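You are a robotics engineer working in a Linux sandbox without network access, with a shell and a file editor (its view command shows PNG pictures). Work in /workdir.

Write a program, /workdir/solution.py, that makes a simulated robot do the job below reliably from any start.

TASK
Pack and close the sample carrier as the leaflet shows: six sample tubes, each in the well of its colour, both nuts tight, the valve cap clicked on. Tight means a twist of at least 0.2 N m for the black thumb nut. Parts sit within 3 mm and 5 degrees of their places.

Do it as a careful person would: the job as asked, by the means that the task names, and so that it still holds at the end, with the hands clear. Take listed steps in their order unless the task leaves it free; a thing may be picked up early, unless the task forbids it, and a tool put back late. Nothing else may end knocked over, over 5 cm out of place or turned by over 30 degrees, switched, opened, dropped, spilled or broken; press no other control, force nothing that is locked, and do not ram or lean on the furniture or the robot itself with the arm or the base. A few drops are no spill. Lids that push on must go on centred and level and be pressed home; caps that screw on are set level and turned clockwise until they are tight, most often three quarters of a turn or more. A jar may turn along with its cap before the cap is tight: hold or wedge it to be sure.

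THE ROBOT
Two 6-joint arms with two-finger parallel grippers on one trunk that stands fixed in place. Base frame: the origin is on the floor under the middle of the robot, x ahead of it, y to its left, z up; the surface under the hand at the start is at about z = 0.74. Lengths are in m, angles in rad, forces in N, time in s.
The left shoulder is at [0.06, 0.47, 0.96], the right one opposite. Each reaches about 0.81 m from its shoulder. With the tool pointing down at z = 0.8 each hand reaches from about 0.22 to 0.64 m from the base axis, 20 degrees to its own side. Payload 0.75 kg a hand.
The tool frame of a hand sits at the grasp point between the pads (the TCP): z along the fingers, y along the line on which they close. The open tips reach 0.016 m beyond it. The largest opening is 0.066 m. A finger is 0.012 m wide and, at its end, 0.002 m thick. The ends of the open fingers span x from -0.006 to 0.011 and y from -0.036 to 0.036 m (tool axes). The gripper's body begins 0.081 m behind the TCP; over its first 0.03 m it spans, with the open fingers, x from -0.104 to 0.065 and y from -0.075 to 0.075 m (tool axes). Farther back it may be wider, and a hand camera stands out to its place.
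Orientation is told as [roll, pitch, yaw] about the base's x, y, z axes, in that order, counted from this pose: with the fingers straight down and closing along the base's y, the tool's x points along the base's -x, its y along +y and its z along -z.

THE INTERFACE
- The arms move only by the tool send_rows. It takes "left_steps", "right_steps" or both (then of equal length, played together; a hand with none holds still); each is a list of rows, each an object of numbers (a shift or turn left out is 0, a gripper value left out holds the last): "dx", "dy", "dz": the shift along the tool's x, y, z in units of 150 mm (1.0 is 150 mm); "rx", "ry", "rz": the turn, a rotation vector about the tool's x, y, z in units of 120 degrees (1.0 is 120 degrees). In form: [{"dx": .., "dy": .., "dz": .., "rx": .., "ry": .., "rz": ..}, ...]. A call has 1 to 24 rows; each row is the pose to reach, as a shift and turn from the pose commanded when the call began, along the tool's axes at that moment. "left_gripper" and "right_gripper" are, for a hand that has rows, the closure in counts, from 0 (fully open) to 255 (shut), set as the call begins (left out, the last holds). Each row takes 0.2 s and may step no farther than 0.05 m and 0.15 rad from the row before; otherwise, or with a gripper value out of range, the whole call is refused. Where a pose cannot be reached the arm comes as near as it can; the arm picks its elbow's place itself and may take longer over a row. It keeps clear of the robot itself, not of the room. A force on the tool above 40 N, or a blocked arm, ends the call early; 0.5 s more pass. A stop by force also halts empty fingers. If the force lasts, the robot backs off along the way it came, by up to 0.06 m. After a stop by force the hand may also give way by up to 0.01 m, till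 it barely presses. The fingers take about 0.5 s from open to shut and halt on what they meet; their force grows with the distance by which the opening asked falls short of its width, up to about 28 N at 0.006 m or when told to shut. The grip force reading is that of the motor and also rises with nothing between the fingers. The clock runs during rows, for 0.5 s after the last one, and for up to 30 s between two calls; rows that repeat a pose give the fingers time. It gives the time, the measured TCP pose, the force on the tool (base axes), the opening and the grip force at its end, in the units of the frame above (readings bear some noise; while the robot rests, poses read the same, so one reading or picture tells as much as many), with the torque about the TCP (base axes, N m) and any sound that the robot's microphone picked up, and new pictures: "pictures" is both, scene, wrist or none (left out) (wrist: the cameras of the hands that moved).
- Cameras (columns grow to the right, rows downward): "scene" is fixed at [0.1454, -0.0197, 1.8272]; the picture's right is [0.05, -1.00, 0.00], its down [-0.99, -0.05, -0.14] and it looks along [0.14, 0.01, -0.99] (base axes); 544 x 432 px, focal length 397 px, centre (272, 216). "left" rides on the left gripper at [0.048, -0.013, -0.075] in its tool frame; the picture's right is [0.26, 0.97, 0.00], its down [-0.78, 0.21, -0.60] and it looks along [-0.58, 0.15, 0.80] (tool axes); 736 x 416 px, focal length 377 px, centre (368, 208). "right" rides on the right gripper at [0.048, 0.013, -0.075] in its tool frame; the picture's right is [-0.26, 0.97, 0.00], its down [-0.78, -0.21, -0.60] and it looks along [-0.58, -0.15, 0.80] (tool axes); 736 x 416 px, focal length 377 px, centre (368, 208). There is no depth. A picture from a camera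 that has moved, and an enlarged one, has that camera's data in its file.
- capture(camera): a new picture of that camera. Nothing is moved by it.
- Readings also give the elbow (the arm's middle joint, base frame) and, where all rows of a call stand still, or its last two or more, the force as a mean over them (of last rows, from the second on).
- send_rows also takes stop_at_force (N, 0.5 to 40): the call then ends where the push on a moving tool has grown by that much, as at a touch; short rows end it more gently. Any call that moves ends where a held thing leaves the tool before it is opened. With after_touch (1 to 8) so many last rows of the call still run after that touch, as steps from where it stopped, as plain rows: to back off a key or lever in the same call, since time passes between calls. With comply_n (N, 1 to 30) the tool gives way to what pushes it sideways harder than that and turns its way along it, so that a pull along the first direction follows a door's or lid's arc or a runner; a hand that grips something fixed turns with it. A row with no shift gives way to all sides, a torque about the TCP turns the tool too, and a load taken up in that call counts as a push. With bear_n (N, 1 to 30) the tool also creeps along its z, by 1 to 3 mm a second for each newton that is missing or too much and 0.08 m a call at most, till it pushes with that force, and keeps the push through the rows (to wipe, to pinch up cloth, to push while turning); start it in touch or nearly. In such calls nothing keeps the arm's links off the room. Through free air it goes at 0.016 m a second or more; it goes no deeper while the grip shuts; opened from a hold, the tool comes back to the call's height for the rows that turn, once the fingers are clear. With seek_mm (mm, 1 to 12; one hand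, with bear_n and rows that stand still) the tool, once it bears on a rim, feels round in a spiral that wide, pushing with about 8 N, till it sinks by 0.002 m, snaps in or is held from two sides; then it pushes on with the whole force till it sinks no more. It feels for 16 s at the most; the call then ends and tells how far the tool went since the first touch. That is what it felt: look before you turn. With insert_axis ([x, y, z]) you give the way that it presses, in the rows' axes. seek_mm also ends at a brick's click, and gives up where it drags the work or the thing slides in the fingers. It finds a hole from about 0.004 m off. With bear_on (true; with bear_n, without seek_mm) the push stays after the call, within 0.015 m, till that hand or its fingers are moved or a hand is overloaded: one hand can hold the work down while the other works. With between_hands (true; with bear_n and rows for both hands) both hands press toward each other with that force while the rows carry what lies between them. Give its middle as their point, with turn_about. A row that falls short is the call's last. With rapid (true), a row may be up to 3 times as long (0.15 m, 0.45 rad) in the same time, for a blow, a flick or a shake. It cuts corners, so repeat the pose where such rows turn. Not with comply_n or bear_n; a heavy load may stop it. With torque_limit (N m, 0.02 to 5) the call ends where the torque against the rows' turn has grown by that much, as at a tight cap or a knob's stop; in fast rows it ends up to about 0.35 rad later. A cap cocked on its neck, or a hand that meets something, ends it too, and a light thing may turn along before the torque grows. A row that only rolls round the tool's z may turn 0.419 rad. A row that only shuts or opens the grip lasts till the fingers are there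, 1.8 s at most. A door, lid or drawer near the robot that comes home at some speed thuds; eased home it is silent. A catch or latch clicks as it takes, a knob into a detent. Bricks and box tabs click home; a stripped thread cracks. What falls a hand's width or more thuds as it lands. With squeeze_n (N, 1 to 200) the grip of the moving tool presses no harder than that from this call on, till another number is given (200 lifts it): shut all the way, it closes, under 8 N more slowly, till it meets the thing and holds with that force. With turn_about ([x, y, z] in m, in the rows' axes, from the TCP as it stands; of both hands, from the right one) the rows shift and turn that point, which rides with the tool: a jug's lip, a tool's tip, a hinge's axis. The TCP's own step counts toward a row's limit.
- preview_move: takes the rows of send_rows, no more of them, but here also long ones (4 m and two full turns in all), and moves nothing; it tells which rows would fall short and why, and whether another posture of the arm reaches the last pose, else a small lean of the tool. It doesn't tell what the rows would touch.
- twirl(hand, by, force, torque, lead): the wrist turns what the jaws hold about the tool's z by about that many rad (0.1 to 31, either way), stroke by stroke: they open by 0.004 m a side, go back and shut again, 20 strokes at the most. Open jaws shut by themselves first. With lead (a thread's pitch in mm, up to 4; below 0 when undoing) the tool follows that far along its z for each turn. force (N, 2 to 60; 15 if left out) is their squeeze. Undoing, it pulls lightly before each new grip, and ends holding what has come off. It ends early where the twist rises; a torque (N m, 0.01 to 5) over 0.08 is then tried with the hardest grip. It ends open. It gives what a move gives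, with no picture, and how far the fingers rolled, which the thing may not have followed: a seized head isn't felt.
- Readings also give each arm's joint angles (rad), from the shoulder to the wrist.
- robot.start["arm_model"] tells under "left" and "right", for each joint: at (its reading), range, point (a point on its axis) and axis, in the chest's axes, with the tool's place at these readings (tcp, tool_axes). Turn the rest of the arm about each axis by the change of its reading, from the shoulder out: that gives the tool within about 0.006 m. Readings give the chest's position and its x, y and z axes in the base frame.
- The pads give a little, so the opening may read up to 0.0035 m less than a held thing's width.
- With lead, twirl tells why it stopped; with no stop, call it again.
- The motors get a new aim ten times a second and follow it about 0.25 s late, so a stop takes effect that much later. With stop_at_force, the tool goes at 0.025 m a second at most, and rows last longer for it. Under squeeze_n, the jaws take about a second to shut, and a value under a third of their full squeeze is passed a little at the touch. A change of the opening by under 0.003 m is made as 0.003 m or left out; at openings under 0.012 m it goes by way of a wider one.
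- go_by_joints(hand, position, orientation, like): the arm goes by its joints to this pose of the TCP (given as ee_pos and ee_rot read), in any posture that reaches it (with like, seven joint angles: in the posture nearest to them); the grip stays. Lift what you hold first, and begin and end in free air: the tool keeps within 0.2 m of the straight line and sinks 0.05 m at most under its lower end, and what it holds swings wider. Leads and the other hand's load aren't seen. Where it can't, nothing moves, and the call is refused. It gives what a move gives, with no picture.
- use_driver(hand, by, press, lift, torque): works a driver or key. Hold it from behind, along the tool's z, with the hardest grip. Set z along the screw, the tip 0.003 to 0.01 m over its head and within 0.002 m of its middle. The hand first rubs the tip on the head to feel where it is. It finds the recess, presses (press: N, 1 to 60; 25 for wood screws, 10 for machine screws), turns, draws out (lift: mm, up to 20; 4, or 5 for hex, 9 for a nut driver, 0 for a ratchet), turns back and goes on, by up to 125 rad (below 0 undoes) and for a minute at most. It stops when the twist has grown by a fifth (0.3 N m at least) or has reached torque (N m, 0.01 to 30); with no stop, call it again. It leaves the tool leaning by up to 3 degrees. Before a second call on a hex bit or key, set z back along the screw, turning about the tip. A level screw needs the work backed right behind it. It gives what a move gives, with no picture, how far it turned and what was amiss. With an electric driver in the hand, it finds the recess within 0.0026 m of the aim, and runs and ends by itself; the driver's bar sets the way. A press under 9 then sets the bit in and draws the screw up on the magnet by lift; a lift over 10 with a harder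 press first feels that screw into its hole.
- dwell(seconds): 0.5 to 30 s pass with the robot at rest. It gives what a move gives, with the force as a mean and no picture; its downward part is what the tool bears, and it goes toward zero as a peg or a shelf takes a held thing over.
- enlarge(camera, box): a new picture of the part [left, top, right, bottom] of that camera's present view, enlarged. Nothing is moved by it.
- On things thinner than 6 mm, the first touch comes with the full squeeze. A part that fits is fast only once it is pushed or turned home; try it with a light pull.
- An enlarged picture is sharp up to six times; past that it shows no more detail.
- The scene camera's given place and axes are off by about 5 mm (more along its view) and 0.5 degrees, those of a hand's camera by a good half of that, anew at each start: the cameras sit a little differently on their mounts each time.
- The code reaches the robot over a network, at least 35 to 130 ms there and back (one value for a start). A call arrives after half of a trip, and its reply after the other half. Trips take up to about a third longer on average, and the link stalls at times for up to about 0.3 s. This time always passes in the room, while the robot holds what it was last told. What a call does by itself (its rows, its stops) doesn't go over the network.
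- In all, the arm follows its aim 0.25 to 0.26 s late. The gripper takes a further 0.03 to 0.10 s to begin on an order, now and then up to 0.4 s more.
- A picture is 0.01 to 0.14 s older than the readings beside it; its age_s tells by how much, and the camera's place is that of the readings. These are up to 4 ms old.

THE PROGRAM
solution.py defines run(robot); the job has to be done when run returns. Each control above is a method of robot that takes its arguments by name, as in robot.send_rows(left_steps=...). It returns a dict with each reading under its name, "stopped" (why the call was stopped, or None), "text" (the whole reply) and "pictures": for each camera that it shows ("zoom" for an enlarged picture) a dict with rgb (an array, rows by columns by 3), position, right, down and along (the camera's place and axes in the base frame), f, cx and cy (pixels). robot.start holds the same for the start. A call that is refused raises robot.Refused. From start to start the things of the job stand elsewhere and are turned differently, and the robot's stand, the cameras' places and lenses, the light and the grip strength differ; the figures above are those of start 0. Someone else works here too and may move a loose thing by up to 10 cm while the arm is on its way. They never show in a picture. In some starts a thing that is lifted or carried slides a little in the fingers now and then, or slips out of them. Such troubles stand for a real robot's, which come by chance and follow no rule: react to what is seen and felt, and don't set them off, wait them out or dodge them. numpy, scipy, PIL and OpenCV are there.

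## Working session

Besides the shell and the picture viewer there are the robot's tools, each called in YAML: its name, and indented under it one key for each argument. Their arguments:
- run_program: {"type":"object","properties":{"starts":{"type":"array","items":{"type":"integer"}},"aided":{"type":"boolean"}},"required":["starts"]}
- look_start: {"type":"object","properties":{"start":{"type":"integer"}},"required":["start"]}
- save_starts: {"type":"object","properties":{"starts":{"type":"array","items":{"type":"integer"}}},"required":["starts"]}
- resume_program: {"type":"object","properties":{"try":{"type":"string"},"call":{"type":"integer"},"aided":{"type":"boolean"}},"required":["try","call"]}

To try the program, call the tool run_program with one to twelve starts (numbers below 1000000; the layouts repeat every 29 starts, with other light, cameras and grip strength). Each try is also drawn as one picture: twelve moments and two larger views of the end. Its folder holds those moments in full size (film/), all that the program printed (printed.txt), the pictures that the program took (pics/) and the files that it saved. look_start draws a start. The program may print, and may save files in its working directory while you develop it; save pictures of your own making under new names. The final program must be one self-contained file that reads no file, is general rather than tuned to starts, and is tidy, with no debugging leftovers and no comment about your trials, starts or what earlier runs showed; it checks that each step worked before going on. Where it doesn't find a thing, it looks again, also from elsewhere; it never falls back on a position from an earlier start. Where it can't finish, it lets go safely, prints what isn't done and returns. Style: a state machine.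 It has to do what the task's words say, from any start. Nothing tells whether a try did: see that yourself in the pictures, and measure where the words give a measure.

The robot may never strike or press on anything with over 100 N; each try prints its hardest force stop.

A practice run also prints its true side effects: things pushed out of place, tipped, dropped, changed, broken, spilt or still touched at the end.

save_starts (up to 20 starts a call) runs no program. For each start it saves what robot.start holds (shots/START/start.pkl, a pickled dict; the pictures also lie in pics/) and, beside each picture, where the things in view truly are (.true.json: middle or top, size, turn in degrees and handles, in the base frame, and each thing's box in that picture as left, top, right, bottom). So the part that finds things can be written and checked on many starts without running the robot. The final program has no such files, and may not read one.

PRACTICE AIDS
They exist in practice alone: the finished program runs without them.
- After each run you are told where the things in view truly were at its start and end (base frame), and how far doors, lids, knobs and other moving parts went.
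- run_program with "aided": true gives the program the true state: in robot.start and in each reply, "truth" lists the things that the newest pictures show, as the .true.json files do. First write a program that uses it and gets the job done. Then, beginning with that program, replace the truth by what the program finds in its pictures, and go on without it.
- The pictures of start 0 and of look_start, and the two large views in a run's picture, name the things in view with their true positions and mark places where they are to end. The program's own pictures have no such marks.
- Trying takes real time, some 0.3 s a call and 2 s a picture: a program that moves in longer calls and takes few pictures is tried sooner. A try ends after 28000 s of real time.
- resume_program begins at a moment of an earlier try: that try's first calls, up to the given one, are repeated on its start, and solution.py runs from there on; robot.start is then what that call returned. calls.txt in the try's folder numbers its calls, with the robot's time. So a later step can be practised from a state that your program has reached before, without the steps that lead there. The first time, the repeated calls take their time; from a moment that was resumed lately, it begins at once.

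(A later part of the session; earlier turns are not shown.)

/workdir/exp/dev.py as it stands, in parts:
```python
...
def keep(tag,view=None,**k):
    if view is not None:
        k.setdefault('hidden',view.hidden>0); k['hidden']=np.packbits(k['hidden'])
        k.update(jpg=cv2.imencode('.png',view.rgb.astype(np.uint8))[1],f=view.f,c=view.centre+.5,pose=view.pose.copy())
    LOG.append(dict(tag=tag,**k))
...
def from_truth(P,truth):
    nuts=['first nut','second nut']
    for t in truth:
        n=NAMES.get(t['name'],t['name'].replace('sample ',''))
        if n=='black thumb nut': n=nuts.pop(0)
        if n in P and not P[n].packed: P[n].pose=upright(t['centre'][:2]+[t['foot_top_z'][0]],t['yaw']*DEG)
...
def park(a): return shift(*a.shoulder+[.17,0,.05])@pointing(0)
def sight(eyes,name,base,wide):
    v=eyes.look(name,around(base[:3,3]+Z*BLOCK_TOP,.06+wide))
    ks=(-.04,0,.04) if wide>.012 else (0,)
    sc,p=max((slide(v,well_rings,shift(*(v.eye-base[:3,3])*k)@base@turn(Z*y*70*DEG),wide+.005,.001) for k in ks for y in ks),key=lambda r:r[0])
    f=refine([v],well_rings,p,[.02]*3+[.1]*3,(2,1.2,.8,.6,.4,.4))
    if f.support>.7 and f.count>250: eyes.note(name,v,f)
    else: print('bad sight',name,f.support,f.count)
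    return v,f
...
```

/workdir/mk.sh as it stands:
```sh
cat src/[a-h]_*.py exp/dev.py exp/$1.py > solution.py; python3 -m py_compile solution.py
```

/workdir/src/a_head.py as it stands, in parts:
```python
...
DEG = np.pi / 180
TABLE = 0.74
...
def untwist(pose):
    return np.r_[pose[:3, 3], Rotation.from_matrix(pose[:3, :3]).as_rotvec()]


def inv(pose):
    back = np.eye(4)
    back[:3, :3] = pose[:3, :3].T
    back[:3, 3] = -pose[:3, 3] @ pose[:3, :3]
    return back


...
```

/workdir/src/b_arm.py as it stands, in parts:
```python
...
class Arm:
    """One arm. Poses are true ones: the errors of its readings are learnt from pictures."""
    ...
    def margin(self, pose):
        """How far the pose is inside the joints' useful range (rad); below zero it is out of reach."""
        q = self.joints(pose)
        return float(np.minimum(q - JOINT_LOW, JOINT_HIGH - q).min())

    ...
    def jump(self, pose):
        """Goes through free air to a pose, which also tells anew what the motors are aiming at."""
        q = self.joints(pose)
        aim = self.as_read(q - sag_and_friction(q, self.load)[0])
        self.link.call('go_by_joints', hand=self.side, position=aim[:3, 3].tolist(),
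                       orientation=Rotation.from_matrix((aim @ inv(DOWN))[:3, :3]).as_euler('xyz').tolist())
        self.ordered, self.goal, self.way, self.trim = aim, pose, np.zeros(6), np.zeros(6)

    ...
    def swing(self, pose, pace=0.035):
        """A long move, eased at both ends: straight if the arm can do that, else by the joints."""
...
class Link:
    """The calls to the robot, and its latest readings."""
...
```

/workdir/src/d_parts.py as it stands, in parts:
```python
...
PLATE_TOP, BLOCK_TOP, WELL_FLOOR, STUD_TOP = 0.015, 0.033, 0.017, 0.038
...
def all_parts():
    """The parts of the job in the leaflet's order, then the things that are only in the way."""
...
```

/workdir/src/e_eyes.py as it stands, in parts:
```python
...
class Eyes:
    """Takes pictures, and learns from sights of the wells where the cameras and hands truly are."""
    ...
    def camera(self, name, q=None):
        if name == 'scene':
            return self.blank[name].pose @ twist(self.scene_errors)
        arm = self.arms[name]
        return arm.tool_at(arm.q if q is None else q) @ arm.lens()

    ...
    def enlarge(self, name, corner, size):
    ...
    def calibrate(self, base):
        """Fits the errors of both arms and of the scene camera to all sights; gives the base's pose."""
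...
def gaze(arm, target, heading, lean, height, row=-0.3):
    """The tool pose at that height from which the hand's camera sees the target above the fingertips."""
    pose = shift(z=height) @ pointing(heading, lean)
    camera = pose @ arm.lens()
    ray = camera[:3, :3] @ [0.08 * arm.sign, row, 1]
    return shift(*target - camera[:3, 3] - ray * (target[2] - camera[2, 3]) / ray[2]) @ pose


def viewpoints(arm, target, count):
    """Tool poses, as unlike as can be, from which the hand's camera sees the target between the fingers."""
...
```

View /workdir/v/a.png

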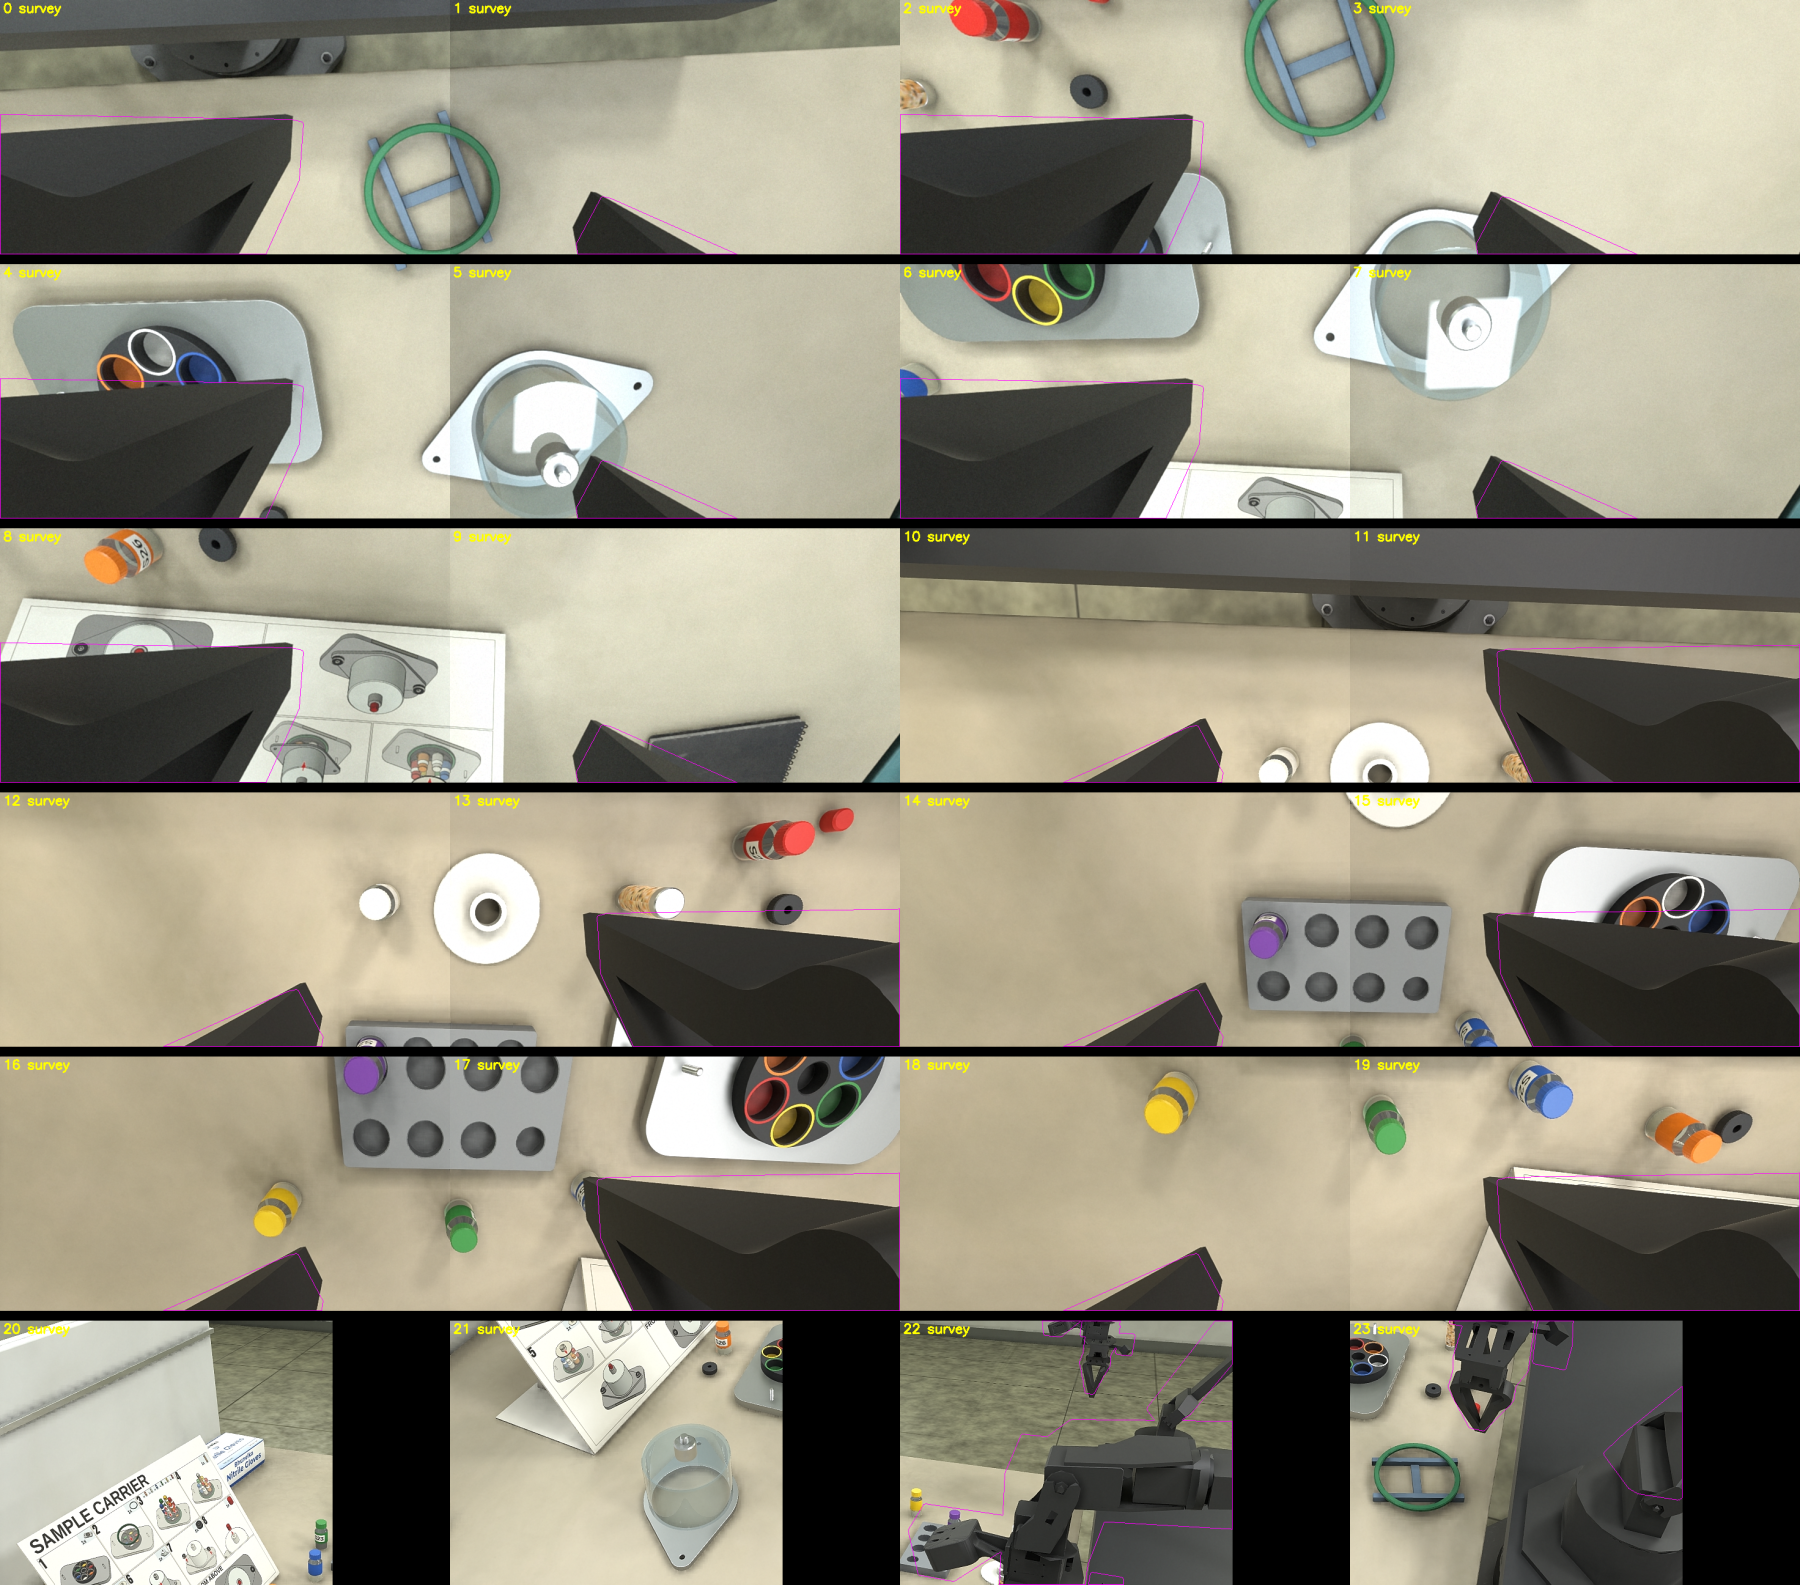

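```bash
cd /workdir; ls shots/3 shots/3/pics; python3 - <<'E'
import cv2,numpy as np,glob
ims=[]
for s in range(30):
    f=glob.glob(f'shots/{s}/pics/*right.png')[0]; im=cv2.imread(f)[:230]; im=cv2.resize(im,(480,150),interpolation=cv2.INTER_AREA); cv2.putText(im,str(s),(5,145),0,.6,(0,255,255),2); ims.append(im)
ims+=[ims[0]*0]*2
cv2.imwrite('v/a.png',np.vstack([np.hstack(ims[i:i+4]) for i in range(0,32,4)]))
E
```

```text
shots/3:
pics
start.pkl

shots/3/pics:
000_left.json
000_left.png
000_left.true.json
000_right.json
000_right.png
000_right.true.json
000_scene.json
000_scene.png
000_scene.true.json
```

View /workdir/v/a.png

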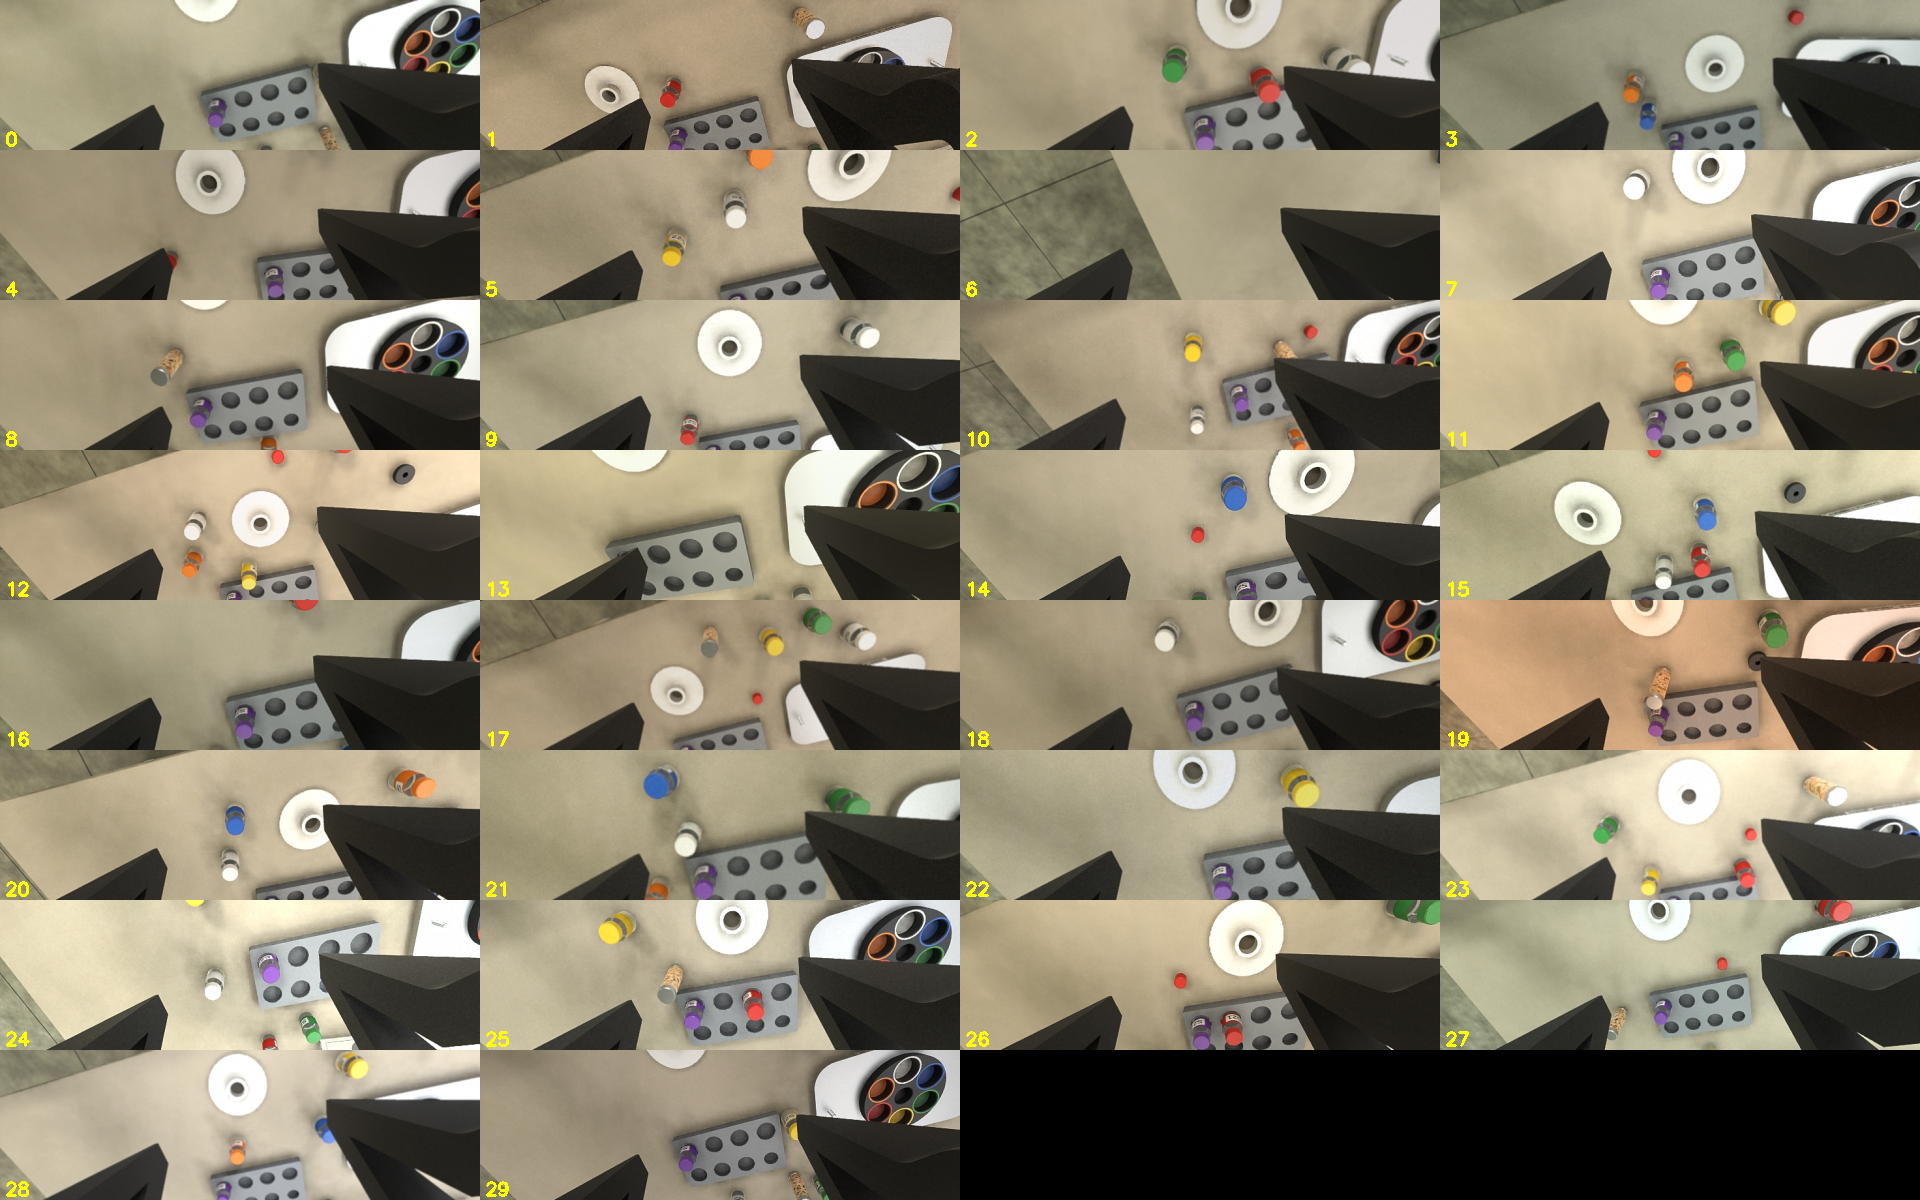

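```bash
cd /workdir; cat > exp/e20.py <<'E'
def job(robot):
    link=Link(robot); arms={s:Arm(link,s) for s in('left','right')}; eyes=Eyes(link,arms); P=all_parts(); seen={}
    oc=link.call
    def call(name,**k):
        r=oc(name,**k)
        for t in r.get('truth',[]): seen[t['name'],tuple(t['centre']) if 'nut' in t['name'] else 0]=t
        return r
    link.call=call
    for a in arms.values(): a.jump(park(a))
    views=[]
    for a in arms.values():
        for x in np.linspace(.22,.70,9):
            lean=np.arctan2(.45*(x-.24),.4)-20*DEG; p=gaze(a,np.array([x,.09+.24*a.sign,TABLE]),-15*DEG*a.sign,lean,1.07)
            if a.margin(p)<0: print('survey margin',x,a.margin(p))
            a.swing(p); views.append(eyes.enlarge(a.side,np.zeros(2),eyes.blank[a.side].size))
        a.swing(park(a))
    raw=[v.pose for v in views]; from_truth(P,list(seen.values())); base=B0=P['base'].pose
    for a,n in zip(arms.values(),(10,6)):
        for i,p in enumerate(viewpoints(a,base[:3,3]+Z*BLOCK_TOP,n)):
            st=a.swing(p); v,f=sight(eyes,a.side,base,.045 if i<3 else .012); keep('sight',v,name='base',fit=f.pose,sup=f.support,count=f.count,cam=a.side)
            if i<3 or i==n-1 or i==5: base=eyes.calibrate(base)
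        a.swing(park(a))
    print('resid',eyes.residual.std(0),'base',untwist(inv(B0)@base)*UNITS,'t',link.reply['time_s'])
    for v,r in zip(views,raw):
        v.pose=eyes.camera(*v.source); keep('survey',v,cam=v.source[0],raw=r,q=v.source[1])
    keep('world',truth=list(seen.values()),B0=B0,base=base,errors={s:a.errors for s,a in arms.items()})
E
sh mk.sh e20
```

```text
(no output)
```

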